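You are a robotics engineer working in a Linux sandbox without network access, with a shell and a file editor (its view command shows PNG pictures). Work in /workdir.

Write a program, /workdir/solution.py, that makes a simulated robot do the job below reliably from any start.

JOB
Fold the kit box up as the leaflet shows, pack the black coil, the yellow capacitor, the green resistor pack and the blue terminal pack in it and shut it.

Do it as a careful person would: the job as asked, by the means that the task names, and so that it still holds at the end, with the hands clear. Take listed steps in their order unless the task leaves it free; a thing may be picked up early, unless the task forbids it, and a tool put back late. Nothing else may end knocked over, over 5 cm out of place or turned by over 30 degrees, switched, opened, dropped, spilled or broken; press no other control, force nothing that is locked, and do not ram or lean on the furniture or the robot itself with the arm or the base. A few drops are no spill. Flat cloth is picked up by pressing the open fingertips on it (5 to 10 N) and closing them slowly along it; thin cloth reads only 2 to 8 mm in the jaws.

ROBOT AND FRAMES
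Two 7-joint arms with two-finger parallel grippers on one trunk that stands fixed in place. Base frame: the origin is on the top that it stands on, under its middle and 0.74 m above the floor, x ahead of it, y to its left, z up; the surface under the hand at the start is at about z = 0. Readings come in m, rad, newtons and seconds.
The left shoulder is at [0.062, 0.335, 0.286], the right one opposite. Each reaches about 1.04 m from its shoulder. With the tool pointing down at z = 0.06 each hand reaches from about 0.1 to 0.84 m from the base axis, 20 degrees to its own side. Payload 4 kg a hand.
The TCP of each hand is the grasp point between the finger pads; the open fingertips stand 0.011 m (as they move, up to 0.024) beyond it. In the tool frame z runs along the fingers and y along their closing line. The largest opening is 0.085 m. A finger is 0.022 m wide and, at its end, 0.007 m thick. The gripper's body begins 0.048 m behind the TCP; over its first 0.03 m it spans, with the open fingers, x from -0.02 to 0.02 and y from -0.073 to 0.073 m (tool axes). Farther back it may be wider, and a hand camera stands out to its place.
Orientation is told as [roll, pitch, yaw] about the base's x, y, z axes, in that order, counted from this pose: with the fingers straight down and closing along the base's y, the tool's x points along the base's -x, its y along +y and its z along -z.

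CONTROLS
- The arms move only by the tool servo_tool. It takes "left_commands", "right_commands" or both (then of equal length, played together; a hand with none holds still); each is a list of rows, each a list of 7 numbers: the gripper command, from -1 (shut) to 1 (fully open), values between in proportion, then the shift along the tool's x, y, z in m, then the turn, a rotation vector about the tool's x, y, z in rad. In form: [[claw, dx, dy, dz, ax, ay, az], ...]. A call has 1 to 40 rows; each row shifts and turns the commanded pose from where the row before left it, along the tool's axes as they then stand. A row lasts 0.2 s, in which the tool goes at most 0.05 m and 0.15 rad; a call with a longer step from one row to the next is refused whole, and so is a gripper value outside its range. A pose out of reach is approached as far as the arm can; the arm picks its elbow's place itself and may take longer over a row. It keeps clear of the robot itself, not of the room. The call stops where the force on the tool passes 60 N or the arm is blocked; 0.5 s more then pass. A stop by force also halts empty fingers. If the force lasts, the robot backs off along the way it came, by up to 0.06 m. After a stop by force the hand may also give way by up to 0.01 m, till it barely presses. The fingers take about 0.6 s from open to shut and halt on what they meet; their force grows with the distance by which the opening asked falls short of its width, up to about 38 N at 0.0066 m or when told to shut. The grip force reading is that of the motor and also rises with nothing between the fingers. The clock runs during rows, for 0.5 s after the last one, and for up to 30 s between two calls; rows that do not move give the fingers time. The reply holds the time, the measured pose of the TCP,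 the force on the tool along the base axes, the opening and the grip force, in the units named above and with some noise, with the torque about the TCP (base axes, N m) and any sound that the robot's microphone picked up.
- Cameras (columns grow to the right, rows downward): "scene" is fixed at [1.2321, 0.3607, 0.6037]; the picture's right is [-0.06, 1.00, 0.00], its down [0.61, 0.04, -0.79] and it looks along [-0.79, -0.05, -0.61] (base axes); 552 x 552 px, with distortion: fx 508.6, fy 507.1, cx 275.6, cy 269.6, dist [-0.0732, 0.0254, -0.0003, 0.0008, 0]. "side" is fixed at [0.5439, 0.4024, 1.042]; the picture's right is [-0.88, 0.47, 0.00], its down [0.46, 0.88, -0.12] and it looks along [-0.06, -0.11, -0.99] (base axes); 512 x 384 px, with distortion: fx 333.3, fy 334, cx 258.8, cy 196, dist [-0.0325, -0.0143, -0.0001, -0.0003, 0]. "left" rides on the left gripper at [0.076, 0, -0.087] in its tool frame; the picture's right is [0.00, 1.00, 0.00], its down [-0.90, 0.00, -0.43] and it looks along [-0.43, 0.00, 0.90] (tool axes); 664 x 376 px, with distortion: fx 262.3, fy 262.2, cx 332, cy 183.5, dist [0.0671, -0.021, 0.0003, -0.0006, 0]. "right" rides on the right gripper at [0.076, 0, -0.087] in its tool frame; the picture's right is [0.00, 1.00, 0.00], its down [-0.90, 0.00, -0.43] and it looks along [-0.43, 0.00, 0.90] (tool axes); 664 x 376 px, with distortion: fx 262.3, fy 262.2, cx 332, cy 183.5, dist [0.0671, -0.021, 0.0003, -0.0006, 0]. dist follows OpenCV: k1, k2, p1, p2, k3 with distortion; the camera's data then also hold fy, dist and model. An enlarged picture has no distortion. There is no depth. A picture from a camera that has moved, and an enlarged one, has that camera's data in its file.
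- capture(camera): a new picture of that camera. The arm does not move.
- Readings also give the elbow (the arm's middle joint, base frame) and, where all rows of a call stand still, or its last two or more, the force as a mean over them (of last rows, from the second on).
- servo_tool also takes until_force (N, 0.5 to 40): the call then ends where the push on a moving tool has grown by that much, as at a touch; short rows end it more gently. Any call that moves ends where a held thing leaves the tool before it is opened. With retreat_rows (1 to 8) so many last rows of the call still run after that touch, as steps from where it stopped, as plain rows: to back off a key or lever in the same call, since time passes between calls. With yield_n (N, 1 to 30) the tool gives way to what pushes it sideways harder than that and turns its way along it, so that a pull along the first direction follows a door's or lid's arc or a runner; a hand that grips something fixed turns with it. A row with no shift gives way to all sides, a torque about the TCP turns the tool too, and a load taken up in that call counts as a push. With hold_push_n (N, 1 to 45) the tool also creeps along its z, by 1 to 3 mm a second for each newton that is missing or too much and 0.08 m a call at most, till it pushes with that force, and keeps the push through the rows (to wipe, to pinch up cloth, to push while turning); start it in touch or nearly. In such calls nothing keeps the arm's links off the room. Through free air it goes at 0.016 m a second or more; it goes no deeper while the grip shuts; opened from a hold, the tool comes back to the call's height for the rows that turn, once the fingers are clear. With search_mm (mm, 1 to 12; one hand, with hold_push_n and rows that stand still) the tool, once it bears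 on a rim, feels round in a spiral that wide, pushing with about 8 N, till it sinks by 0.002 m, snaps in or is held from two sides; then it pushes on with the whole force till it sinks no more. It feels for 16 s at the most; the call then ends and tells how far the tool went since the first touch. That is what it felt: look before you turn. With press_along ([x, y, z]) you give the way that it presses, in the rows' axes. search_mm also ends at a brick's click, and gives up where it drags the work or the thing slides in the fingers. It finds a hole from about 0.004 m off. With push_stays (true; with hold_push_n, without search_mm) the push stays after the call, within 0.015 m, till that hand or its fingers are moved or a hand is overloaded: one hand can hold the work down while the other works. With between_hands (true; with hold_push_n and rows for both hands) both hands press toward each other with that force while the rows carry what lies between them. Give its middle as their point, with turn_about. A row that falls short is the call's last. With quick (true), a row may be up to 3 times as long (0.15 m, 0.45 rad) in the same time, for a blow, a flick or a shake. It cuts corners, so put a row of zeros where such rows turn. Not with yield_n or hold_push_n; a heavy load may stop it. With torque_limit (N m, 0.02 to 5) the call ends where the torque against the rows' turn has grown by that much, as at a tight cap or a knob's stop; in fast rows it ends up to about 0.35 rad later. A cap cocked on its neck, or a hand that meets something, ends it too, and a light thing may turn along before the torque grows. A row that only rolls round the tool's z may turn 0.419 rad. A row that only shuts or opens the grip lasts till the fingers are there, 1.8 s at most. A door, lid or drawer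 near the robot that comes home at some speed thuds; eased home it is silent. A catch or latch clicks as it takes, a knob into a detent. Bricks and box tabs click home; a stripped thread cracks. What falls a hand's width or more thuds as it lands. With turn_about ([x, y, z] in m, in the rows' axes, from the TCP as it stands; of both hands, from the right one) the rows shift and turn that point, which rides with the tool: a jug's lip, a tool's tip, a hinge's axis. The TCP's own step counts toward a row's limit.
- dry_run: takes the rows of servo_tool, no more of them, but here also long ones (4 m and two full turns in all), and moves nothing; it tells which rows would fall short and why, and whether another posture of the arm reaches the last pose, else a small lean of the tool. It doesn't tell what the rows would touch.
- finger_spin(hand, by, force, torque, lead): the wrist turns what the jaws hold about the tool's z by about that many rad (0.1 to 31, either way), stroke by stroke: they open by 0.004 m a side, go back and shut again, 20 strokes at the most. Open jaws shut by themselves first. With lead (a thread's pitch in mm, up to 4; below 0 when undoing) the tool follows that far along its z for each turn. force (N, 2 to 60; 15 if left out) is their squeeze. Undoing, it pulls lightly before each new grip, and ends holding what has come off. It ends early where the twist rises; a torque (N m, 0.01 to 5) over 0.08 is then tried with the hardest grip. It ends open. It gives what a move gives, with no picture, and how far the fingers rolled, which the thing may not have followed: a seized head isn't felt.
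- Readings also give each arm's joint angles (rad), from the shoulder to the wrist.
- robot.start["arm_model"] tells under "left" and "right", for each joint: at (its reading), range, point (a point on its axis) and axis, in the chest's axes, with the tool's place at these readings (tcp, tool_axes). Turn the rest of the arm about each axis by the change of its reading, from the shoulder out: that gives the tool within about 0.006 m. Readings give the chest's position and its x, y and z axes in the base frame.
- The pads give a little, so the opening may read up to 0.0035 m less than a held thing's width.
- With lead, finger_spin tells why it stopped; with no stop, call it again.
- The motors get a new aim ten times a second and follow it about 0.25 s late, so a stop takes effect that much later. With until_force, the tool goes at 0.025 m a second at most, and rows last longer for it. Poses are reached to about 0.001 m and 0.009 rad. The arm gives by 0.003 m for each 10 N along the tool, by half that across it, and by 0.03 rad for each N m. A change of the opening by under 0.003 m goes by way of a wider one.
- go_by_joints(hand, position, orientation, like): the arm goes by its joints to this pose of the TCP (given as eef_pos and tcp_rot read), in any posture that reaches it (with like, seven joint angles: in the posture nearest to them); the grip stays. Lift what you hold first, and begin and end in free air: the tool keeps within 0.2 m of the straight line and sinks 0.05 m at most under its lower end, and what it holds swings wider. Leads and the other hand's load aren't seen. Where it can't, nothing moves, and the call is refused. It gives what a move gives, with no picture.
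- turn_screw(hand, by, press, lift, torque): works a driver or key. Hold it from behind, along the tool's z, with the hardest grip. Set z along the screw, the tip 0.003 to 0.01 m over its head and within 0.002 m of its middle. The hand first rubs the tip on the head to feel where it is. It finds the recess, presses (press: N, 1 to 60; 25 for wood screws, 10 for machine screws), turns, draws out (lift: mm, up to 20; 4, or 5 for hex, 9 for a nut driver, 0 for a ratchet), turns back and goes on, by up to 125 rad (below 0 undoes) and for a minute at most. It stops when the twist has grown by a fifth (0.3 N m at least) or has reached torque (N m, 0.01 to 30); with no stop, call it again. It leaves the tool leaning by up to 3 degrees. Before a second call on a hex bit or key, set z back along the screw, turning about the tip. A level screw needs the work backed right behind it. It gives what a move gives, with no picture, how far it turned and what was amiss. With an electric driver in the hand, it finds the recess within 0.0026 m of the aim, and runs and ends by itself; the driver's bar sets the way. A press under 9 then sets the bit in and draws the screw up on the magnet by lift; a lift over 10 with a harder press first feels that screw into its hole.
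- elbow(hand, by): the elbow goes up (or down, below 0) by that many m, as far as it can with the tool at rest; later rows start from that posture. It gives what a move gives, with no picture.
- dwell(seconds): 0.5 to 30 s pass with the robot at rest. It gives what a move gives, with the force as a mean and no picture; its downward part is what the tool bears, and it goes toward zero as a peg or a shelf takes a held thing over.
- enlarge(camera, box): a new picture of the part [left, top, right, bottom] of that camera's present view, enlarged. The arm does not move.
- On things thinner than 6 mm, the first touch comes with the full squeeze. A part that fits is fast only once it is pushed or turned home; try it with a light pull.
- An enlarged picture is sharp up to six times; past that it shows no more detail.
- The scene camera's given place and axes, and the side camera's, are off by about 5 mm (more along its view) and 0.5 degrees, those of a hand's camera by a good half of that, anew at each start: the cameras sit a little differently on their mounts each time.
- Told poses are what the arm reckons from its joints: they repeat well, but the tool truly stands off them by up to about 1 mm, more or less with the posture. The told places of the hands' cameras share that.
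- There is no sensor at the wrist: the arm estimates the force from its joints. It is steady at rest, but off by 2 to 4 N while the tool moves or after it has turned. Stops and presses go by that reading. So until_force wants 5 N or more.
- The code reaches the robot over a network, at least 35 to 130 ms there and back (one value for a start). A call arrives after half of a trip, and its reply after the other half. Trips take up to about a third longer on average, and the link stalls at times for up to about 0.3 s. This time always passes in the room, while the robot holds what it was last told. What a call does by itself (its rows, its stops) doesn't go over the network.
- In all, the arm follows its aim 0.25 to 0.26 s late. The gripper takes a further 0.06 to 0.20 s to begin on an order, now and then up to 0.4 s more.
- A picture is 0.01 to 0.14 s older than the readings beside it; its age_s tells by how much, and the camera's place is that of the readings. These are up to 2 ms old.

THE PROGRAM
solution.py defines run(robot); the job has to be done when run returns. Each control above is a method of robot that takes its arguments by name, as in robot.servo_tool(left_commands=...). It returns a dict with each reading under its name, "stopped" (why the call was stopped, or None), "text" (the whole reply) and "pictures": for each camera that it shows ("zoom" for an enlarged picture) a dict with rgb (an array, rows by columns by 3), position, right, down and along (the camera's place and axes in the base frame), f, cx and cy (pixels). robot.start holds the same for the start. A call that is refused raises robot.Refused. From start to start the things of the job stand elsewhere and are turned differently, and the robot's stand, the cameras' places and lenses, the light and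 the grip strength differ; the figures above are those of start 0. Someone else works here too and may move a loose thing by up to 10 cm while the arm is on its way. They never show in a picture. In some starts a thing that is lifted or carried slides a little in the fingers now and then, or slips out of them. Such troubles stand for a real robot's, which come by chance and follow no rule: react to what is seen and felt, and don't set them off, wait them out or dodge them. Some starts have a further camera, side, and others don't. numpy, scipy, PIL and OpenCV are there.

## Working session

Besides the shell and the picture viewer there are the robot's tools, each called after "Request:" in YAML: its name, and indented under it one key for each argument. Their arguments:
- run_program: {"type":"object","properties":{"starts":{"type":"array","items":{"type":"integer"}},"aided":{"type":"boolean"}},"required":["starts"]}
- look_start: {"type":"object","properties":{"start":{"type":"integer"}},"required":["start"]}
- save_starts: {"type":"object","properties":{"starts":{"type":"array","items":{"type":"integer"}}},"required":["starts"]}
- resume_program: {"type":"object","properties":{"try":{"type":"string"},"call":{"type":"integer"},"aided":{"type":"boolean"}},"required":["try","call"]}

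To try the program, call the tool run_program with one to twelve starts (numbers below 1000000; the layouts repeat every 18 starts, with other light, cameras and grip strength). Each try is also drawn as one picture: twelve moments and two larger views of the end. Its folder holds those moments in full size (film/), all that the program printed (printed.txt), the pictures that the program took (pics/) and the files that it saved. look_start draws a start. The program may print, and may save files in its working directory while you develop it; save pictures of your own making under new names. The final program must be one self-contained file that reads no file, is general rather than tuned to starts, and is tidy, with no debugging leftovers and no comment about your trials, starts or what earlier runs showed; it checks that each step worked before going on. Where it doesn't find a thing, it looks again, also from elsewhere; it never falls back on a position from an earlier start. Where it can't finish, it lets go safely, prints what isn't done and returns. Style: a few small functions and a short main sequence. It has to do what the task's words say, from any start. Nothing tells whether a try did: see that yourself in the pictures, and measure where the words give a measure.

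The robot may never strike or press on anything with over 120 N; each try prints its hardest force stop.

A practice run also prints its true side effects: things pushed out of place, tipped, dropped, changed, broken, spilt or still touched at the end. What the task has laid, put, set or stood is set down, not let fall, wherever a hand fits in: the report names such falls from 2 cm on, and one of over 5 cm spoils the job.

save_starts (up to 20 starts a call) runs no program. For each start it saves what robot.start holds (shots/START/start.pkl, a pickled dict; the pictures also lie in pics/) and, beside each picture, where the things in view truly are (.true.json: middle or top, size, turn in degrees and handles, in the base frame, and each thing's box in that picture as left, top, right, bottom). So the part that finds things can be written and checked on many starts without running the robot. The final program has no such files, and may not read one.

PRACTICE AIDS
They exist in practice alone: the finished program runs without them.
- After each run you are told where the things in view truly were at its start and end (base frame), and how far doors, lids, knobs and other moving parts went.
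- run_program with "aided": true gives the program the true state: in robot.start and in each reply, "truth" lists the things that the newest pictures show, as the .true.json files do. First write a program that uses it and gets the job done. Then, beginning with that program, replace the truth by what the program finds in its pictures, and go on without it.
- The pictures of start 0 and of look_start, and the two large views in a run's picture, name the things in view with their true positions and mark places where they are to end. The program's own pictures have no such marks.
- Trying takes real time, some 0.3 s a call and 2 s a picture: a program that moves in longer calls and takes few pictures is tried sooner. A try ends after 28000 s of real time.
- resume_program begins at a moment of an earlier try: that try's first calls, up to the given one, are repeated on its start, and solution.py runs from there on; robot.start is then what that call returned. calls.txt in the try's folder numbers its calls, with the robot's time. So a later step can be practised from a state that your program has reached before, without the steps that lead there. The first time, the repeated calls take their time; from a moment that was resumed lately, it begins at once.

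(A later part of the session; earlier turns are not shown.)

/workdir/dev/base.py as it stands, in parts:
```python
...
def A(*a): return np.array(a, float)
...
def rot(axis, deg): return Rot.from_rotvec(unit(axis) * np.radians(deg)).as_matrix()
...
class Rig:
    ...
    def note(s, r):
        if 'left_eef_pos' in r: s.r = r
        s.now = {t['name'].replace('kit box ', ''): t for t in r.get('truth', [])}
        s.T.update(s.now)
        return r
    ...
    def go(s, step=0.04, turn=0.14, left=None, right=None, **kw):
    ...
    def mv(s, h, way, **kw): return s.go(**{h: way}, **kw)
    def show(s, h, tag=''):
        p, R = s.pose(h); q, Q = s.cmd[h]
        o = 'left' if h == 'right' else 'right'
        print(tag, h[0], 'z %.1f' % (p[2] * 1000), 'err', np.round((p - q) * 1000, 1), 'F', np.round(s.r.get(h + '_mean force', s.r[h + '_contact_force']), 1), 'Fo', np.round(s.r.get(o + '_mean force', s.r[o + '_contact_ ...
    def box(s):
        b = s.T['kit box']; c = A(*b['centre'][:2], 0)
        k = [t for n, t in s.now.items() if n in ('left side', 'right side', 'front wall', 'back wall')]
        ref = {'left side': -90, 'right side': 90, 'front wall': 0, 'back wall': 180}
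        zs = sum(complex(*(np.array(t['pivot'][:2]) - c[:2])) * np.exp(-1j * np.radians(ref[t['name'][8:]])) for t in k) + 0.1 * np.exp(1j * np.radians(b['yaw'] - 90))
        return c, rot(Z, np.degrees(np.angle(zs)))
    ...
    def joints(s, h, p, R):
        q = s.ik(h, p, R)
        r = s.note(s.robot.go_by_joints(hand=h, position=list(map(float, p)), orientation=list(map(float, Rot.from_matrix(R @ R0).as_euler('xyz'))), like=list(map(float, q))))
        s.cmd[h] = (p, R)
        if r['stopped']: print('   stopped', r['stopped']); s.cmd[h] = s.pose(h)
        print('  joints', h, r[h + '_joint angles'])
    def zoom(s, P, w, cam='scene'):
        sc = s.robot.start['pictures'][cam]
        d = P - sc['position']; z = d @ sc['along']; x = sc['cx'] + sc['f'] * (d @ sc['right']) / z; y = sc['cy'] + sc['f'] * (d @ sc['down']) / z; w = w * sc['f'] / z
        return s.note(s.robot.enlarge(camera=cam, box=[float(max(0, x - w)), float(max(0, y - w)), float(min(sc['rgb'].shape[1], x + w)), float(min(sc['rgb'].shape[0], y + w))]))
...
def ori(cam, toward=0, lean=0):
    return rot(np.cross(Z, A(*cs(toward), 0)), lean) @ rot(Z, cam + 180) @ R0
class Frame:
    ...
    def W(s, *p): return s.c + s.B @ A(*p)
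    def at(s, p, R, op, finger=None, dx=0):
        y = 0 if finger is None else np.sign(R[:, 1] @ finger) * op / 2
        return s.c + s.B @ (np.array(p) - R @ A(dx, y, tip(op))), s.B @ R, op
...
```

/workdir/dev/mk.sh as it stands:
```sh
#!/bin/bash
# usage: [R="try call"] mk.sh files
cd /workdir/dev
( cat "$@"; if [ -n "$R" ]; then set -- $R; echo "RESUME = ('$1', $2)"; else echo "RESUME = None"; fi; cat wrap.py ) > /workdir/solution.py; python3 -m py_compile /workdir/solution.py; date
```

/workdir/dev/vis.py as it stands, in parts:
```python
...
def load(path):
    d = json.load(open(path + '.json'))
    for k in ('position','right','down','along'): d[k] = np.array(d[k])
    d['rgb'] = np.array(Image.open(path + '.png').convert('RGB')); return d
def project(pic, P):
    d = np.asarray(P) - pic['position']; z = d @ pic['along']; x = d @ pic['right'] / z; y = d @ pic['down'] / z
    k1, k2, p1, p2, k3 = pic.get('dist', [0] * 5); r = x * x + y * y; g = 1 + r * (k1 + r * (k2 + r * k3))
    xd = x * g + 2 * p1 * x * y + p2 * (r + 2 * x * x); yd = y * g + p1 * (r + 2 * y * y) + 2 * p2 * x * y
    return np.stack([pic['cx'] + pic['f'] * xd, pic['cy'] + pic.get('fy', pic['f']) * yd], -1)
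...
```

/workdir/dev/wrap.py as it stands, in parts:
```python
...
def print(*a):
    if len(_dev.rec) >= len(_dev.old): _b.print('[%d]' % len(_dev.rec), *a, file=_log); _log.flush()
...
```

View /workdir/tmp/a.png

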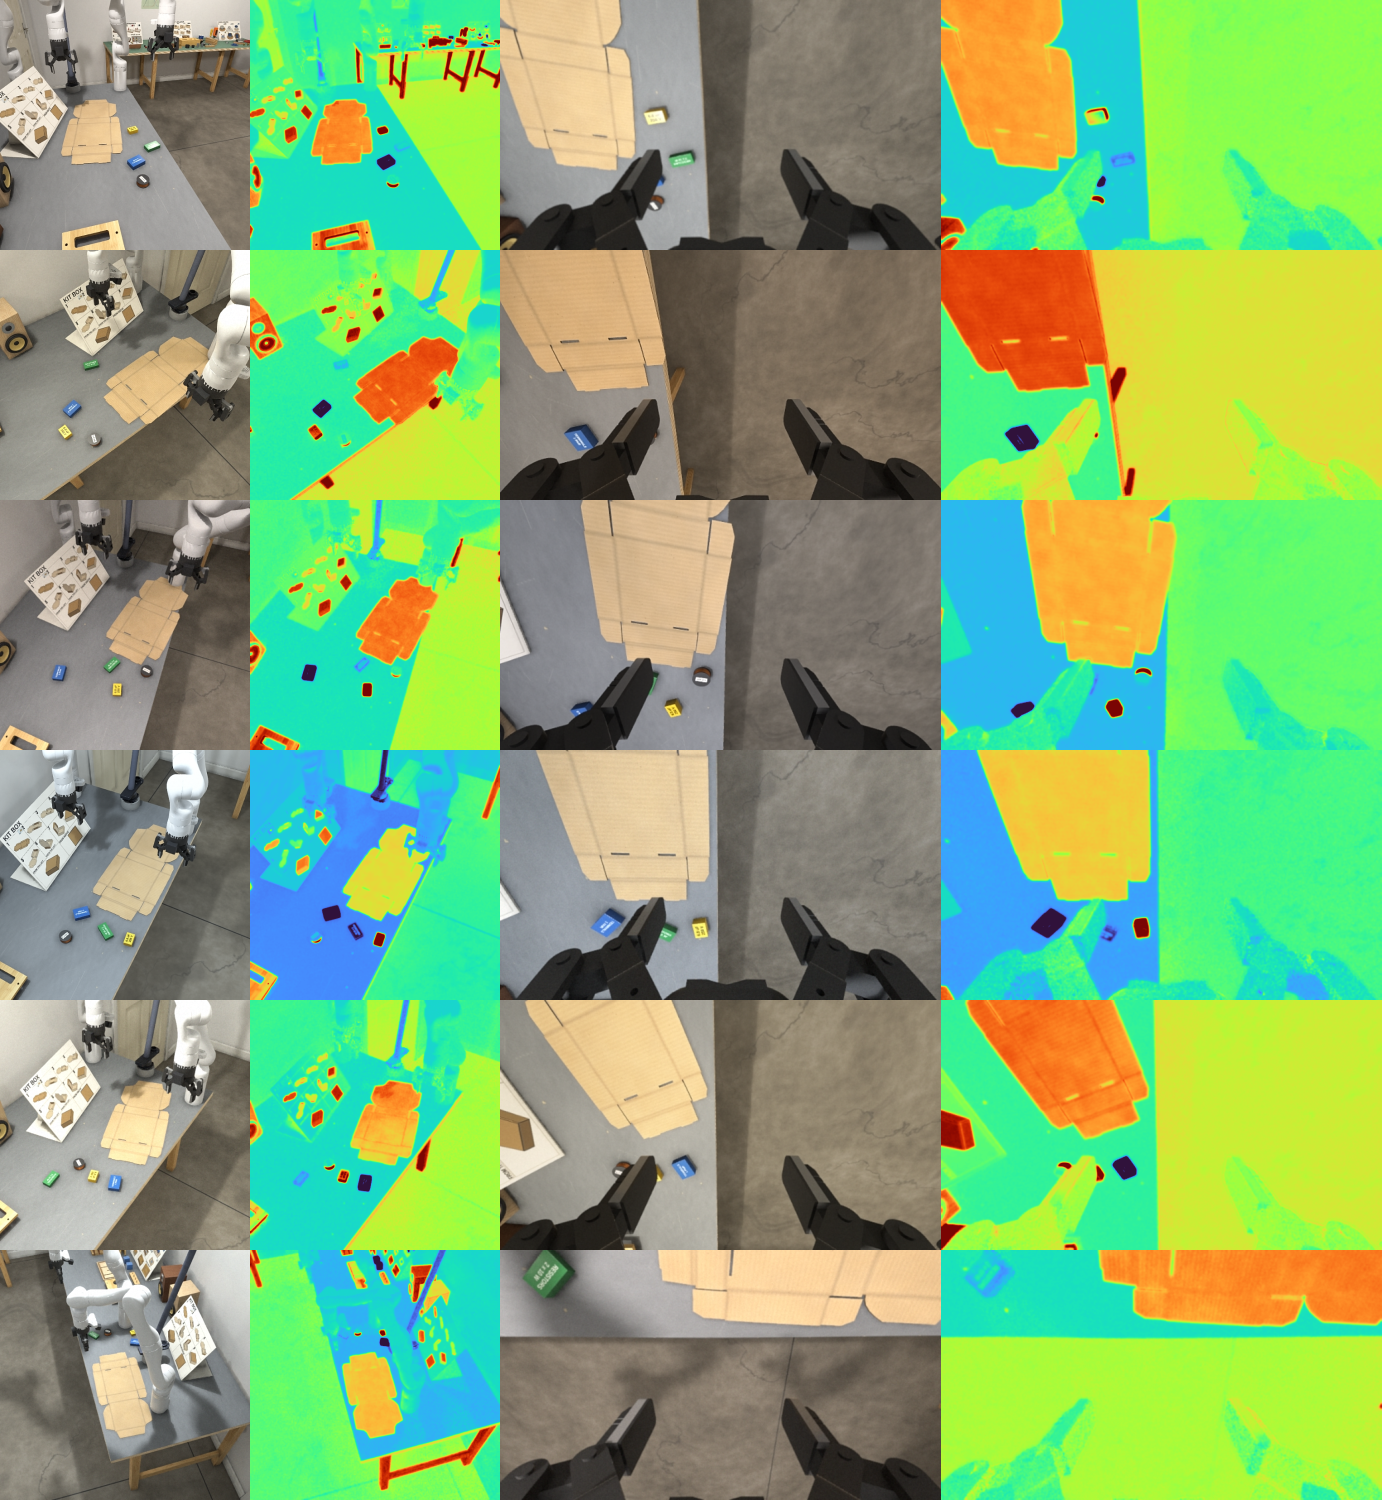

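```bash
cd /workdir && cat > tmp/crop.py <<'E'
import sys; sys.path.insert(0,'dev')
from vis import *
import pickle,glob,json
rows={}
for n in range(18):
    st=pickle.load(open(f'shots/{n}/start.pkl','rb')); P=st['pictures']
    T={}
    for f in glob.glob(f'shots/{n}/pics/*.true.json'):
        for t in json.load(open(f))['things']: T[t['name']]=t
    for name in ('black coil','yellow capacitor','green resistor pack','blue terminal pack'):
      for cam in ('scene','side','left'):
        pic=P[cam]; c=np.array(T[name]['centre']); x=project(pic,c); w=0.05*pic['f']/((c-pic['position'])@pic['along'])
        k=46/w
        im=cv2.warpAffine(pic['rgb'],np.array([[k,0,46-k*x[0]],[0,k,46-k*x[1]]]),(92,92),flags=cv2.INTER_CUBIC)
        rows.setdefault((name,cam),[]).append(im)
Image.fromarray(np.vstack([np.hstack(r) for r in rows.values()])).save('tmp/a.png')
E
python3 tmp/crop.py
```

```text
(no output)
```

View /workdir/tmp/a.png

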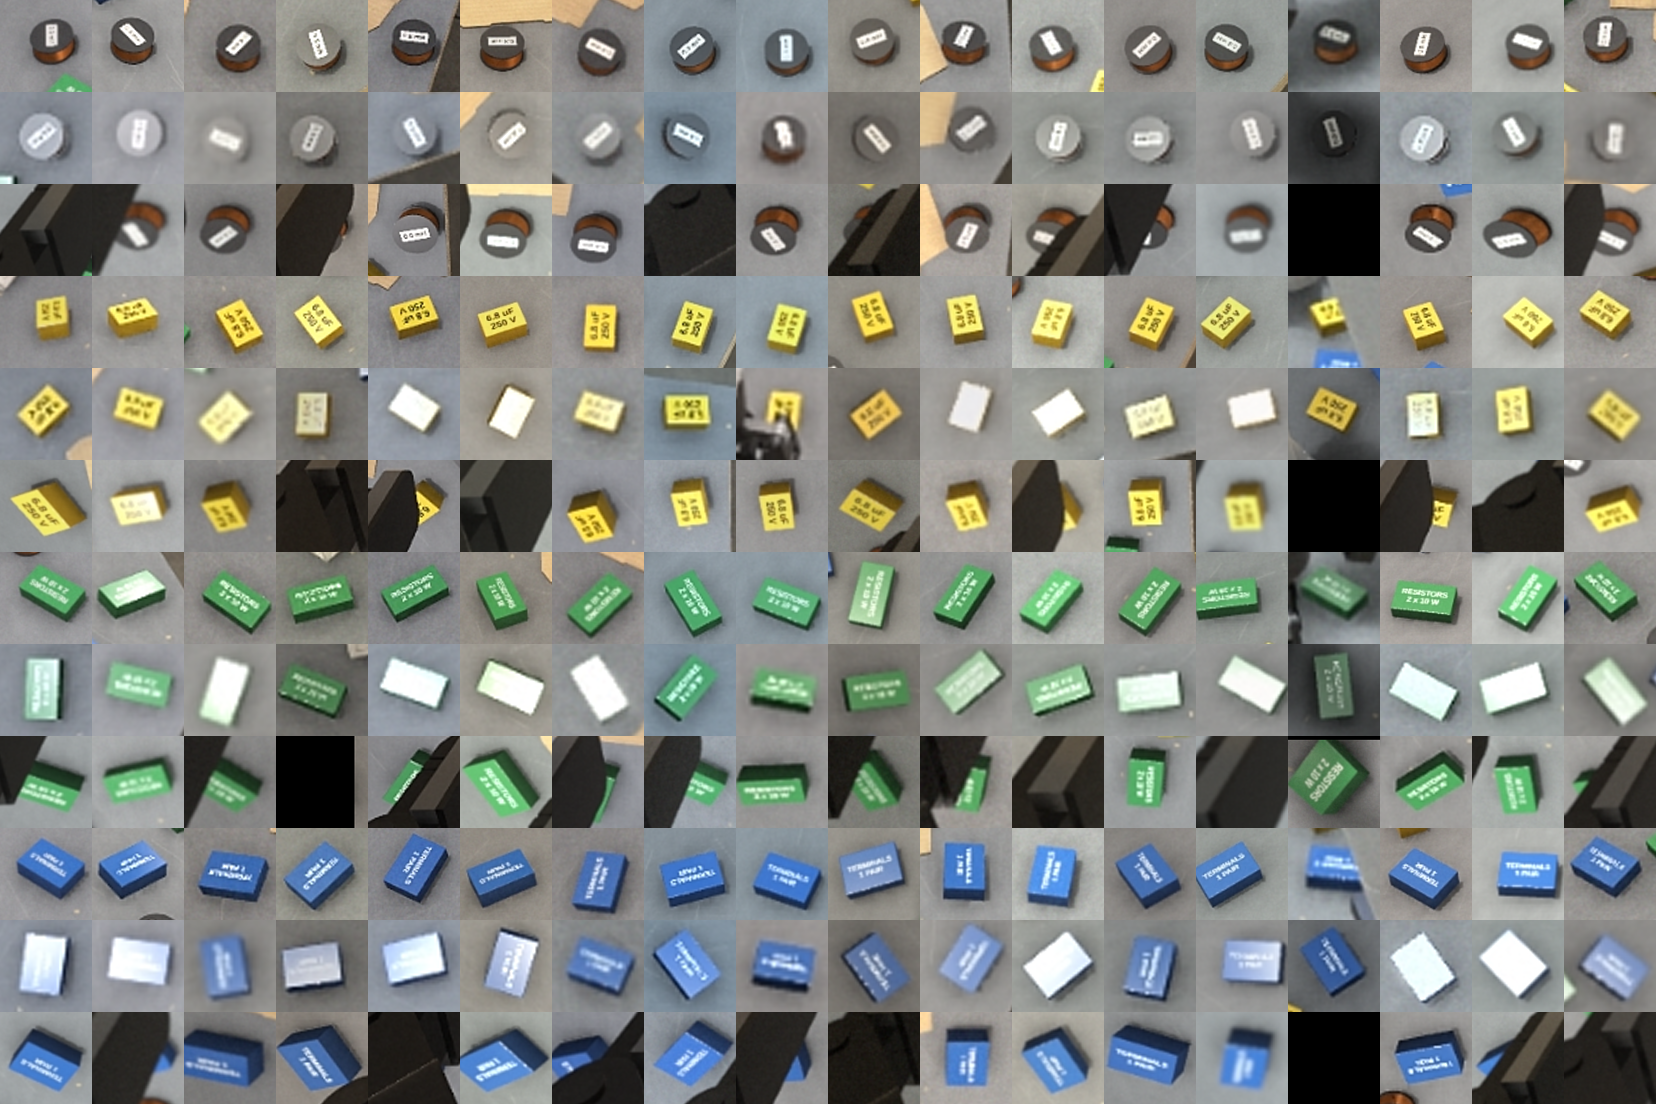

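```bash
cd /workdir/dev && cat > e6.py <<'E'
def run(robot):
    g = Rig(robot); F = Frame(*g.box())
    M = np.clip(F.W(-0.08, 0, 0), (0.35, -1, 0), (0.45, 1, 0))
    g.joints('left', M + A(0.2, 0.08, 0.3), ori(-10))
    g.note(robot.capture(camera='left'))
    g.go(left=[(M + A(0, 0.19, 0.27), ori(100))], right=[(M + A(0, -0.19, 0.34), ori(80)), (M + A(0, -0.19, 0.34), ori(-80))])
    print(g.r['left_joint angles'], g.r['right_joint angles'])
    g.note(robot.capture(camera='left')); g.note(robot.capture(camera='right')); g.note(robot.capture(camera='scene')); g.zoom(F.W(-0.06, 0, 0), 0.28)
    def st(tag):
        c, B = g.box(); G = Frame(c, B); d = F.B.T @ (G.W(-0.05, 0, 0) - F.W(-0.05, 0, 0))
        g.show('left', '%s -> %.0f %.0f %.1f' % (tag, d[0] * 1000, d[1] * 1000, np.degrees(Rot.from_matrix(F.B.T @ B).as_rotvec()[2])))
    for op, lean, z in ((0.08, 0, -0.007), (0.06, 13, -0.01)):
        F = Frame(*g.box())
        def P(z, u=0, v=0, a=0): return Frame(F.W(-0.05 + u, v, 0), rot(Z, a)).at((0, 0, z), ori(0, 0, lean), op, dx=0.008 * (lean > 0))
        g.mv('left', [P(h) for h in (0.06, 0.012, 0.006, 0.003, 0, z, z)]); st('down')
        for w in ((0, -0.03, 0), (0, 0, 0), (0.02, 0, 0), (0, 0, 0), (0, 0, 8), (0, 0, -5)):
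            g.mv('left', [P(z, *w)], step=0.015, turn=0.05); st(w)
        g.mv('left', [P(0.005, 0, 0, -5), P(0.06, 0, 0, -5)]); st('up')
E
./mk.sh base.py e6.py
```

```text
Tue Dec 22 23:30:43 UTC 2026
```

Request:
run_program:
  starts: [18,19,21,27,28,32,35]
  aided: true

```text
start 18: the program ran to its end; ended at 43 s after 25 calls; force stops 0; side effects: none; picture: runs/033_start18/film.png
truly, at the start (base frame, m): kit box middle [0.441, 0.256, 0.002], turned 79.0 degrees; black coil middle [0.754, 0.173, 0.011], turned 13.0 degrees; kit box inside top [0.439, 0.256, 0.003], turned 79.0 degrees; yellow capacitor middle [0.563, 0.056, 0.011], turned 18.0 degrees; green resistor pack middle [0.832, 0.217, 0.009], turned -118.0 degrees; blue terminal pack middle [0.732, 0.311, 0.011], turned -125.0 degrees; leaflet middle [0.285, -0.081, 0.133], turned 171.0 degrees; kit box left side middle [0.42, 0.146, 0.002], turned to 0.0 degrees (shut 90.0, open 0.0); kit box left back ear middle [0.305, 0.167, 0.002], turned to 0.0 degrees (shut 90.0, open 0.0); kit box right side middle [0.461, 0.366, 0.002], turned to -0.0 degrees (shut 90.0, open 0.0); kit box left front ear middle [0.536, 0.124, 0.002], turned to -0.0 degrees (shut 90.0, open 0.0); kit box right front ear middle [0.577, 0.344, 0.002], turned to -0.0 degrees (shut 90.0, open 0.0); kit box right back ear middle [0.346, 0.387, 0.002], turned to 0.0 degrees (shut 90.0, open 0.0); kit box left lid wing middle [0.193, 0.198, 0.002], turned to 0.0 degrees (shut 90.0, open 0.0); kit box back wall middle [0.325, 0.277, 0.002], turned to -0.0 degrees (shut 90.0, open 0.0); kit box front wall middle [0.556, 0.234, 0.002], turned to -0.0 degrees (shut 90.0, open 0.0)
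truly, at the end (base frame, m): kit box middle [0.45, 0.257, 0.002], turned 81.0 degrees; black coil middle [0.754, 0.173, 0.011], turned 13.0 degrees; kit box inside top [0.448, 0.258, 0.003], turned 81.0 degrees; yellow capacitor middle [0.563, 0.056, 0.011], turned 18.0 degrees; green resistor pack middle [0.832, 0.217, 0.009], turned -118.0 degrees; blue terminal pack middle [0.732, 0.311, 0.011], turned -125.0 degrees; kit box back wall middle [0.334, 0.276, 0.002], turned to 0.0 degrees (shut 90.0, open 0.0); kit box left back ear middle [0.317, 0.165, 0.003], turned to 1.2 degrees (shut 90.0, open 0.0); kit box right back ear middle [0.352, 0.386, 0.002], turned to 0.7 degrees (shut 90.0, open 0.0); kit box left side middle [0.432, 0.147, 0.002], turned to 0.8 degrees (shut 90.0, open 0.0); kit box right side middle [0.468, 0.368, 0.002], turned to 0.8 degrees (shut 90.0, open 0.0); kit box lid middle [0.224, 0.293, 0.002], turned to -0.0 degrees (shut 90.0, open 0.0); kit box front wall middle [0.566, 0.239, 0.002], turned to 0.6 degrees (shut 90.0, open 0.0); kit box left lid wing middle [0.204, 0.193, 0.002], turned to 0.1 degrees (shut 90.0, open 0.0); kit box right lid wing middle [0.236, 0.395, 0.002], turned to 0.0 degrees (shut 90.0, open 0.0); kit box wall top middle [0.594, 0.234, 0.002], turned to -0.1 degrees (shut 90.0, open 0.0)
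truly, parts that move: kit box left side turns from 90 (shut) to 0 (open) degrees: 0 at the start, 0 to 0.8 on the way, 0.8 at the end; kit box left back ear turns from 90 (shut) to 0 (open) degrees: 0 at the start, 0 to 1.3 on the way, 1.2 at the end; kit box right side turns from 90 (shut) to 0 (open) degrees: -0 at the start, -0 to 0.8 on the way, 0.8 at the end; kit box left front ear turns from 90 (shut) to 0 (open) degrees: -0 at the start, -0 to 0.5 on the way, 0.3 at the end; kit box right front ear turns from 90 (shut) to 0 (open) degrees: -0 at the start, -0 to 0.4 on the way, 0.3 at the end; kit box right back ear turns from 90 (shut) to 0 (open) degrees: 0 at the start, 0 to 0.7 on the way, 0.7 at the end; kit box left lid wing turns from 90 (shut) to 0 (open) degrees: 0 at the start, 0 to 0.1 on the way, 0.1 at the end; kit box back wall turns from 90 (shut) to 0 (open) degrees: -0 at the start, -0 to 0.3 on the way, 0 at the end

start 19: the program ran to its end; ended at 42 s after 25 calls; force stops 0; side effects: none; picture: runs/033_start19/film.png
truly, at the start (base frame, m): kit box middle [0.549, 0.078, 0.002], turned 81.0 degrees; black coil middle [0.891, 0.221, 0.011], turned 21.0 degrees; kit box inside top [0.547, 0.078, 0.003], turned 81.0 degrees; yellow capacitor middle [0.579, 0.272, 0.011], turned 99.0 degrees; green resistor pack middle [0.716, 0.324, 0.009], turned -76.0 degrees; blue terminal pack middle [0.793, 0.225, 0.011], turned -70.0 degrees; leaflet middle [0.438, -0.198, 0.133], turned 162.0 degrees; kit box left back ear middle [0.416, -0.014, 0.002], turned to 0.0 degrees (shut 90.0, open 0.0); kit box left side middle [0.531, -0.033, 0.002], turned to 0.0 degrees (shut 90.0, open 0.0); kit box back wall middle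 [0.433, 0.097, 0.002], turned to -0.0 degrees (shut 90.0, open 0.0); kit box left lid wing middle [0.303, 0.015, 0.002], turned to 0.0 degrees (shut 90.0, open 0.0); kit box left front ear middle [0.647, -0.052, 0.002], turned to -0.0 degrees (shut 90.0, open 0.0); kit box lid middle [0.323, 0.115, 0.002], turned to 0.0 degrees (shut 90.0, open 0.0); kit box front wall middle [0.665, 0.059, 0.002], turned to -0.0 degrees (shut 90.0, open 0.0); kit box wall top middle [0.693, 0.054, 0.002], turned to -0.0 degrees (shut 90.0, open 0.0); kit box right side middle [0.568, 0.188, 0.002], turned to 0.0 degrees (shut 90.0, open 0.0)
truly, at the end (base frame, m): kit box middle [0.557, 0.077, 0.002], turned 81.0 degrees; black coil middle [0.891, 0.221, 0.011], turned 21.0 degrees; kit box inside top [0.555, 0.077, 0.003], turned 81.0 degrees; yellow capacitor middle [0.579, 0.272, 0.011], turned 99.0 degrees; green resistor pack middle [0.716, 0.324, 0.009], turned -76.0 degrees; blue terminal pack middle [0.793, 0.225, 0.011], turned -70.0 degrees; kit box back wall middle [0.441, 0.095, 0.002], turned to 0.0 degrees (shut 90.0, open 0.0); kit box right back ear middle [0.459, 0.206, 0.002], turned to 0.9 degrees (shut 90.0, open 0.0); kit box left back ear middle [0.424, -0.015, 0.002], turned to 0.6 degrees (shut 90.0, open 0.0); kit box right side middle [0.575, 0.187, 0.002], turned to 0.7 degrees (shut 90.0, open 0.0); kit box left side middle [0.539, -0.034, 0.002], turned to 0.4 degrees (shut 90.0, open 0.0); kit box lid middle [0.33, 0.113, 0.002], turned to -0.0 degrees (shut 90.0, open 0.0); kit box front wall middle [0.672, 0.058, 0.002], turned to 0.3 degrees (shut 90.0, open 0.0); kit box right lid wing middle [0.343, 0.215, 0.002], turned to 0.0 degrees (shut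 90.0, open 0.0); kit box left lid wing middle [0.311, 0.013, 0.002], turned to 0.1 degrees (shut 90.0, open 0.0); kit box wall top middle [0.701, 0.053, 0.002], turned to -0.1 degrees (shut 90.0, open 0.0)
truly, parts that move: kit box left back ear turns from 90 (shut) to 0 (open) degrees: 0 at the start, 0 to 0.6 on the way, 0.6 at the end; kit box left side turns from 90 (shut) to 0 (open) degrees: 0 at the start, 0 to 0.4 on the way, 0.4 at the end; kit box back wall turns from 90 (shut) to 0 (open) degrees: -0 at the start, -0 to 0.2 on the way, 0 at the end; kit box left lid wing turns from 90 (shut) to 0 (open) degrees: 0 at the start, 0 to 0.1 on the way, 0.1 at the end; kit box left front ear turns from 90 (shut) to 0 (open) degrees: -0 at the start, -0 to 0.4 on the way, 0.3 at the end; kit box lid turns from 90 (shut) to 0 (open) degrees: 0 at the start, -0.2 to 0 on the way, -0 at the end; kit box front wall turns from 90 (shut) to 0 (open) degrees: -0 at the start, -0 to 0.7 on the way, 0.3 at the end; kit box wall top turns from 90 (shut) to 0 (open) degrees: -0 at the start, -0.1 to -0 on the way, -0.1 at the end

start 21: the program ran to its end; ended at 40 s after 25 calls; force stops 1, the hardest at 60 N; side effects: none; picture: runs/033_start21/film.png
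truly, at the start (base frame, m): kit box middle [0.424, 0.256, 0.002], turned 94.0 degrees; black coil middle [0.76, 0.326, 0.011], turned 74.0 degrees; kit box inside top [0.423, 0.256, 0.003], turned 94.0 degrees; yellow capacitor middle [0.835, 0.236, 0.011], turned 94.0 degrees; green resistor pack middle [0.581, 0.018, 0.009], turned 162.0 degrees; blue terminal pack middle [0.763, 0.163, 0.011], turned 13.0 degrees; leaflet middle [0.366, -0.174, 0.133], turned -165.0 degrees; kit box right side middle [0.416, 0.368, 0.002], turned to 0.0 degrees (shut 90.0, open 0.0); kit box left back ear middle [0.316, 0.135, 0.002], turned to 0.0 degrees (shut 90.0, open 0.0); kit box left side middle [0.433, 0.144, 0.002], turned to 0.0 degrees (shut 90.0, open 0.0); kit box right back ear middle [0.299, 0.359, 0.002], turned to 0.0 degrees (shut 90.0, open 0.0); kit box right front ear middle [0.533, 0.376, 0.002], turned to -0.0 degrees (shut 90.0, open 0.0); kit box back wall middle [0.307, 0.247, 0.002], turned to -0.0 degrees (shut 90.0, open 0.0); kit box front wall middle [0.541, 0.265, 0.002], turned to -0.0 degrees (shut 90.0, open 0.0); kit box wall top middle [0.57, 0.267, 0.002], turned to -0.0 degrees (shut 90.0, open 0.0); kit box left lid wing middle [0.2, 0.137, 0.002], turned to 0.0 degrees (shut 90.0, open 0.0)
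truly, at the end (base frame, m): kit box middle [0.435, 0.257, 0.002], turned 95.0 degrees; black coil middle [0.76, 0.326, 0.011], turned 74.0 degrees; kit box inside top [0.434, 0.257, 0.003], turned 95.0 degrees; yellow capacitor middle [0.835, 0.236, 0.011], turned 94.0 degrees; green resistor pack middle [0.581, 0.018, 0.009], turned 162.0 degrees; blue terminal pack middle [0.763, 0.163, 0.011], turned 13.0 degrees; kit box back wall middle [0.318, 0.247, 0.002], turned to 0.0 degrees (shut 90.0, open 0.0); kit box right back ear middle [0.31, 0.359, 0.002], turned to 0.6 degrees (shut 90.0, open 0.0); kit box right side middle [0.426, 0.369, 0.002], turned to 0.6 degrees (shut 90.0, open 0.0); kit box left back ear middle [0.328, 0.136, 0.002], turned to 1.0 degrees (shut 90.0, open 0.0); kit box left side middle [0.444, 0.145, 0.002], turned to 0.7 degrees (shut 90.0, open 0.0); kit box lid middle [0.207, 0.238, 0.002], turned to -0.0 degrees (shut 90.0, open 0.0); kit box front wall middle [0.552, 0.266, 0.002], turned to 0.5 degrees (shut 90.0, open 0.0); kit box right lid wing middle [0.195, 0.34, 0.002], turned to 0.0 degrees (shut 90.0, open 0.0); kit box left lid wing middle [0.212, 0.136, 0.002], turned to 0.1 degrees (shut 90.0, open 0.0); kit box wall top middle [0.581, 0.269, 0.002], turned to -0.2 degrees (shut 90.0, open 0.0)
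truly, parts that move: kit box right side turns from 90 (shut) to 0 (open) degrees: 0 at the start, 0 to 0.7 on the way, 0.6 at the end; kit box left back ear turns from 90 (shut) to 0 (open) degrees: 0 at the start, 0 to 1 on the way, 1 at the end; kit box left side turns from 90 (shut) to 0 (open) degrees: 0 at the start, 0 to 0.7 on the way, 0.7 at the end; kit box right back ear turns from 90 (shut) to 0 (open) degrees: 0 at the start, 0 to 0.6 on the way, 0.6 at the end; kit box right front ear turns from 90 (shut) to 0 (open) degrees: -0 at the start, -0 to 0.4 on the way, 0.3 at the end; kit box back wall turns from 90 (shut) to 0 (open) degrees: -0 at the start, -0 to 0.2 on the way, 0 at the end; kit box front wall turns from 90 (shut) to 0 (open) degrees: -0 at the start, -0 to 0.7 on the way, 0.5 at the end; kit box wall top turns from 90 (shut) to 0 (open) degrees: -0 at the start, -0.2 to -0 on the way, -0.2 at the end

start 27: the program ran to its end; ended at 43 s after 25 calls; force stops 1, the hardest at 60 N; side effects: none; picture: runs/033_start27/film.png
truly, at the start (base frame, m): kit box middle [0.309, 0.172, 0.002], turned 78.0 degrees; black coil middle [0.683, 0.205, 0.011], turned 141.0 degrees; kit box inside top [0.307, 0.172, 0.003], turned 78.0 degrees; yellow capacitor middle [0.596, 0.213, 0.011], turned 49.0 degrees; green resistor pack middle [0.788, 0.245, 0.009], turned 19.0 degrees; blue terminal pack middle [0.797, 0.158, 0.011], turned 137.0 degrees; leaflet middle [0.403, -0.103, 0.133], turned 179.0 degrees; kit box right front ear middle [0.447, 0.257, 0.002], turned to -0.0 degrees (shut 90.0, open 0.0); kit box left front ear middle [0.401, 0.038, 0.002], turned to -0.0 degrees (shut 90.0, open 0.0); kit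 box right side middle [0.332, 0.281, 0.002], turned to 0.0 degrees (shut 90.0, open 0.0); kit box left side middle [0.286, 0.062, 0.002], turned to 0.0 degrees (shut 90.0, open 0.0); kit box front wall middle [0.424, 0.147, 0.002], turned to -0.0 degrees (shut 90.0, open 0.0); kit box wall top middle [0.452, 0.141, 0.002], turned to -0.0 degrees (shut 90.0, open 0.0); kit box inner wall middle [0.48, 0.135, 0.002], turned to 0.0 degrees (shut 90.0, open 0.0); kit box left back ear middle [0.172, 0.086, 0.002], turned to 0.0 degrees (shut 90.0, open 0.0); kit box right back ear middle [0.218, 0.305, 0.002], turned to 0.0 degrees (shut 90.0, open 0.0)
truly, at the end (base frame, m): kit box middle [0.317, 0.162, 0.002], turned 78.0 degrees; black coil middle [0.683, 0.205, 0.011], turned 141.0 degrees; kit box inside top [0.316, 0.163, 0.003], turned 78.0 degrees; yellow capacitor middle [0.596, 0.213, 0.011], turned 49.0 degrees; green resistor pack middle [0.788, 0.245, 0.009], turned 19.0 degrees; blue terminal pack middle [0.797, 0.158, 0.011], turned 137.0 degrees; kit box back wall middle [0.203, 0.187, 0.002], turned to 0.0 degrees (shut 90.0, open 0.0); kit box right back ear middle [0.227, 0.296, 0.002], turned to 0.9 degrees (shut 90.0, open 0.0); kit box right side middle [0.341, 0.272, 0.002], turned to 0.8 degrees (shut 90.0, open 0.0); kit box left back ear middle [0.18, 0.078, 0.002], turned to 1.0 degrees (shut 90.0, open 0.0); kit box left side middle [0.294, 0.053, 0.002], turned to 0.8 degrees (shut 90.0, open 0.0); kit box lid middle [0.093, 0.211, 0.002], turned to -0.0 degrees (shut 90.0, open 0.0); kit box front wall middle [0.432, 0.138, 0.002], turned to 0.7 degrees (shut 90.0, open 0.0); kit box right lid wing middle [0.112, 0.311, 0.002], turned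 to 0.0 degrees (shut 90.0, open 0.0); kit box left lid wing middle [0.068, 0.112, 0.002], turned to 0.1 degrees (shut 90.0, open 0.0); kit box wall top middle [0.46, 0.131, 0.002], turned to -0.2 degrees (shut 90.0, open 0.0)
truly, parts that move: kit box right front ear turns from 90 (shut) to 0 (open) degrees: -0 at the start, -0 to 0.4 on the way, 0.3 at the end; kit box left front ear turns from 90 (shut) to 0 (open) degrees: -0 at the start, -0 to 0.4 on the way, 0.4 at the end; kit box right side turns from 90 (shut) to 0 (open) degrees: 0 at the start, 0 to 0.8 on the way, 0.8 at the end; kit box left side turns from 90 (shut) to 0 (open) degrees: 0 at the start, 0 to 0.8 on the way, 0.8 at the end; kit box front wall turns from 90 (shut) to 0 (open) degrees: -0 at the start, -0 to 0.9 on the way, 0.7 at the end; kit box wall top turns from 90 (shut) to 0 (open) degrees: -0 at the start, -0.2 to -0 on the way, -0.2 at the end; kit box inner wall turns from 90 (shut) to 0 (open) degrees: 0 at the start, 0 to 0 on the way, 0 at the end; kit box left back ear turns from 90 (shut) to 0 (open) degrees: 0 at the start, 0 to 1 on the way, 1 at the end

start 28: the program ran to its end; ended at 43 s after 26 calls; force stops 1, the hardest at 60 N; side effects: none; picture: runs/033_start28/film.png
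truly, at the start (base frame, m): kit box middle [0.361, 0.112, 0.002], turned -72.0 degrees; black coil middle [0.572, 0.338, 0.011], turned 161.0 degrees; kit box inside top [0.362, 0.112, 0.003], turned -72.0 degrees; yellow capacitor middle [0.795, 0.232, 0.011], turned -164.0 degrees; green resistor pack middle [0.812, 0.023, 0.009], turned 164.0 degrees; blue terminal pack middle [0.712, 0.323, 0.011], turned 0.0 degrees; leaflet middle [0.419, -0.223, 0.133], turned 173.0 degrees; kit box right side middle [0.395, 0.005, 0.002], turned to 0.0 degrees (shut 90.0, open 0.0); kit box right back ear middle [0.506, 0.042, 0.002], turned to 0.0 degrees (shut 90.0, open 0.0); kit box right front ear middle [0.284, -0.031, 0.002], turned to -0.0 degrees (shut 90.0, open 0.0); kit box back wall middle [0.472, 0.148, 0.002], turned to -0.0 degrees (shut 90.0, open 0.0); kit box right lid wing middle [0.613, 0.087, 0.002], turned to 0.0 degrees (shut 90.0, open 0.0); kit box left side middle [0.326, 0.218, 0.002], turned to 0.0 degrees (shut 90.0, open 0.0); kit box left back ear middle [0.437, 0.254, 0.002], turned to 0.0 degrees (shut 90.0, open 0.0); kit box front wall middle [0.249, 0.075, 0.002], turned to -0.0 degrees (shut 90.0, open 0.0); kit box wall top middle [0.222, 0.066, 0.002], turned to -0.0 degrees (shut 90.0, open 0.0)
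truly, at the end (base frame, m): kit box middle [0.357, 0.111, 0.002], turned -74.0 degrees; black coil middle [0.572, 0.343, 0.011], turned 163.0 degrees; kit box inside top [0.359, 0.111, 0.003], turned -74.0 degrees; yellow capacitor middle [0.795, 0.232, 0.011], turned -164.0 degrees; green resistor pack middle [0.812, 0.023, 0.009], turned 164.0 degrees; blue terminal pack middle [0.712, 0.323, 0.011], turned 0.0 degrees; kit box back wall middle [0.47, 0.143, 0.002], turned to -0.0 degrees (shut 90.0, open 0.0); kit box right side middle [0.388, 0.003, 0.002], turned to 0.5 degrees (shut 90.0, open 0.0); kit box left side middle [0.326, 0.218, 0.002], turned to 0.9 degrees (shut 90.0, open 0.0); kit box right back ear middle [0.501, 0.036, 0.002], turned to 0.5 degrees (shut 90.0, open 0.0); kit box left back ear middle [0.438, 0.251, 0.002], turned to 0.7 degrees (shut 90.0, open 0.0); kit box front wall middle [0.245, 0.078, 0.002], turned to 0.7 degrees (shut 90.0, open 0.0); kit box lid middle [0.577, 0.174, 0.002], turned to 0.0 degrees (shut 90.0, open 0.0); kit box wall top middle [0.217, 0.07, 0.002], turned to -0.2 degrees (shut 90.0, open 0.0); kit box right front ear middle [0.276, -0.03, 0.002], turned to 0.4 degrees (shut 90.0, open 0.0); kit box left front ear middle [0.213, 0.185, 0.002], turned to 0.8 degrees (shut 90.0, open 0.0)
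truly, parts that move: kit box right side turns from 90 (shut) to 0 (open) degrees: 0 at the start, 0 to 0.5 on the way, 0.5 at the end; kit box right back ear turns from 90 (shut) to 0 (open) degrees: 0 at the start, 0 to 0.5 on the way, 0.5 at the end; kit box right front ear turns from 90 (shut) to 0 (open) degrees: -0 at the start, -0 to 0.4 on the way, 0.4 at the end; kit box back wall turns from 90 (shut) to 0 (open) degrees: -0 at the start, -0 to 0.2 on the way, -0 at the end; kit box right lid wing turns from 90 (shut) to 0 (open) degrees: 0 at the start, 0 to 0 on the way, 0 at the end; kit box left side turns from 90 (shut) to 0 (open) degrees: 0 at the start, 0 to 0.9 on the way, 0.9 at the end; kit box left back ear turns from 90 (shut) to 0 (open) degrees: 0 at the start, 0 to 0.8 on the way, 0.7 at the end; kit box front wall turns from 90 (shut) to 0 (open) degrees: -0 at the start, -0 to 0.9 on the way, 0.7 at the end

start 32: the program ran to its end; ended at 44 s after 25 calls; force stops 2, the hardest at 60 N; side effects: none; picture: runs/033_start32/film.png
truly, at the start (base frame, m): kit box middle [0.225, 0.102, 0.002], turned -4.0 degrees; black coil middle [0.195, -0.278, 0.011], turned 140.0 degrees; kit box inside top [0.225, 0.104, 0.003], turned -4.0 degrees; yellow capacitor middle [0.032, -0.225, 0.011], turned -175.0 degrees; green resistor pack middle [0.287, -0.277, 0.009], turned -53.0 degrees; blue terminal pack middle [0.049, -0.144, 0.011], turned -24.0 degrees; kit box right front ear middle [0.329, -0.023, 0.002], turned to -0.0 degrees (shut 90.0, open 0.0); kit box right side middle [0.337, 0.094, 0.002], turned to 0.0 degrees (shut 90.0, open 0.0)
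truly, at the end (base frame, m): kit box middle [0.214, 0.094, 0.002], turned -4.0 degrees; black coil middle [0.195, -0.278, 0.011], turned 140.0 degrees; kit box inside top [0.214, 0.095, 0.003], turned -4.0 degrees; yellow capacitor middle [0.032, -0.225, 0.011], turned -175.0 degrees; green resistor pack middle [0.287, -0.277, 0.009], turned -53.0 degrees; blue terminal pack middle [0.049, -0.144, 0.011], turned -24.0 degrees; kit box back wall middle [0.222, 0.211, 0.002], turned to 0.1 degrees (shut 90.0, open 0.0); kit box left side middle [0.102, 0.101, 0.002], turned to 0.5 degrees (shut 90.0, open 0.0); kit box left back ear middle [0.11, 0.218, 0.002], turned to 0.6 degrees (shut 90.0, open 0.0); kit box right side middle [0.326, 0.086, 0.002], turned to 0.7 degrees (shut 90.0, open 0.0); kit box right back ear middle [0.334, 0.203, 0.002], turned to 0.7 degrees (shut 90.0, open 0.0); kit box front wall middle [0.206, -0.023, 0.002], turned to 0.5 degrees (shut 90.0, open 0.0); kit box lid middle [0.229, 0.322, 0.002], turned to -0.1 degrees (shut 90.0, open 0.0); kit box wall top middle [0.204, -0.052, 0.002], turned to -0.0 degrees (shut 90.0, open 0.0); kit box left lid wing middle [0.128, 0.333, 0.002], turned to 0.1 degrees (shut 90.0, open 0.0); kit box left front ear middle [0.094, -0.016, 0.002], turned to 0.3 degrees (shut 90.0, open 0.0)
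truly, parts that move: kit box right front ear turns from 90 (shut) to 0 (open) degrees: -0 at the start, -0 to 0.2 on the way, 0.2 at the end; kit box right side turns from 90 (shut) to 0 (open) degrees: 0 at the start, 0 to 0.7 on the way, 0.7 at the end; kit box right back ear turns from 90 (shut) to 0 (open) degrees: 0 at the start, 0 to 0.7 on the way, 0.7 at the end; kit box right lid wing turns from 90 (shut) to 0 (open) degrees: 0 at the start, 0 to 0.1 on the way, 0.1 at the end; kit box lid turns from 90 (shut) to 0 (open) degrees: 0 at the start, -0.1 to 0 on the way, -0.1 at the end; kit box back wall turns from 90 (shut) to 0 (open) degrees: -0 at the start, -0 to 0.1 on the way, 0.1 at the end; kit box lid flap turns from 90 (shut) to 0 (open) degrees: 0 at the start, 0 to 0 on the way, 0 at the end; kit box left lid wing turns from 90 (shut) to 0 (open) degrees: 0 at the start, 0 to 0.1 on the way, 0.1 at the end

start 35: the program ran to its end; ended at 46 s after 25 calls; force stops 1, the hardest at 60 N; side effects: none; picture: runs/033_start35/film.png
truly, at the start (base frame, m): kit box middle [0.5, 0.187, 0.002], turned 58.0 degrees; black coil middle [0.738, 0.192, 0.011], turned -125.0 degrees; kit box inside top [0.499, 0.188, 0.003], turned 58.0 degrees; yellow capacitor middle [0.818, 0.229, 0.011], turned -68.0 degrees; green resistor pack middle [0.761, 0.088, 0.009], turned -79.0 degrees; blue terminal pack middle [0.835, 0.062, 0.011], turned 114.0 degrees; leaflet middle [0.34, -0.135, 0.133], turned -164.0 degrees; kit box left front ear middle [0.542, 0.03, 0.002], turned to -0.0 degrees (shut 90.0, open 0.0); kit box left side middle [0.442, 0.091, 0.002], turned to 0.0 degrees (shut 90.0, open 0.0); kit box front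 wall middle [0.6, 0.125, 0.002], turned to -0.0 degrees (shut 90.0, open 0.0); kit box left back ear middle [0.342, 0.152, 0.002], turned to 0.0 degrees (shut 90.0, open 0.0); kit box wall top middle [0.625, 0.11, 0.002], turned to -0.0 degrees (shut 90.0, open 0.0); kit box inner wall middle [0.649, 0.095, 0.002], turned to 0.0 degrees (shut 90.0, open 0.0); kit box right back ear middle [0.459, 0.343, 0.002], turned to 0.0 degrees (shut 90.0, open 0.0); kit box right lid wing middle [0.355, 0.395, 0.002], turned to 0.0 degrees (shut 90.0, open 0.0); kit box right side middle [0.559, 0.282, 0.002], turned to 0.0 degrees (shut 90.0, open 0.0)
truly, at the end (base frame, m): kit box middle [0.507, 0.191, 0.002], turned 61.0 degrees; black coil middle [0.738, 0.192, 0.011], turned -125.0 degrees; kit box inside top [0.505, 0.191, 0.003], turned 61.0 degrees; yellow capacitor middle [0.818, 0.229, 0.011], turned -68.0 degrees; green resistor pack middle [0.761, 0.088, 0.009], turned -79.0 degrees; blue terminal pack middle [0.835, 0.062, 0.011], turned 114.0 degrees; kit box back wall middle [0.405, 0.248, 0.002], turned to 0.0 degrees (shut 90.0, open 0.0); kit box left back ear middle [0.35, 0.15, 0.002], turned to 0.7 degrees (shut 90.0, open 0.0); kit box left side middle [0.452, 0.093, 0.002], turned to 0.7 degrees (shut 90.0, open 0.0); kit box right back ear middle [0.46, 0.345, 0.002], turned to 1.0 degrees (shut 90.0, open 0.0); kit box right side middle [0.562, 0.289, 0.002], turned to 0.8 degrees (shut 90.0, open 0.0); kit box lid middle [0.307, 0.302, 0.002], turned to -0.0 degrees (shut 90.0, open 0.0); kit box front wall middle [0.609, 0.133, 0.002], turned to 0.5 degrees (shut 90.0, open 0.0); kit box left lid wing middle [0.254, 0.215, 0.002], turned to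 0.2 degrees (shut 90.0, open 0.0); kit box right lid wing middle [0.354, 0.393, 0.002], turned to 0.3 degrees (shut 90.0, open 0.0); kit box wall top middle [0.635, 0.119, 0.002], turned to -0.2 degrees (shut 90.0, open 0.0)
truly, parts that move: kit box left front ear turns from 90 (shut) to 0 (open) degrees: -0 at the start, -0 to 0.5 on the way, 0.4 at the end; kit box left side turns from 90 (shut) to 0 (open) degrees: 0 at the start, 0 to 0.7 on the way, 0.7 at the end; kit box front wall turns from 90 (shut) to 0 (open) degrees: -0 at the start, -0 to 0.8 on the way, 0.5 at the end; kit box left back ear turns from 90 (shut) to 0 (open) degrees: 0 at the start, 0 to 0.7 on the way, 0.7 at the end; kit box wall top turns from 90 (shut) to 0 (open) degrees: -0 at the start, -0.2 to -0 on the way, -0.2 at the end; kit box inner wall turns from 90 (shut) to 0 (open) degrees: 0 at the start, 0 to 0 on the way, 0 at the end; kit box right back ear turns from 90 (shut) to 0 (open) degrees: 0 at the start, 0 to 1 on the way, 1 at the end; kit box right lid wing turns from 90 (shut) to 0 (open) degrees: 0 at the start, 0 to 0.3 on the way, 0.3 at the end
```

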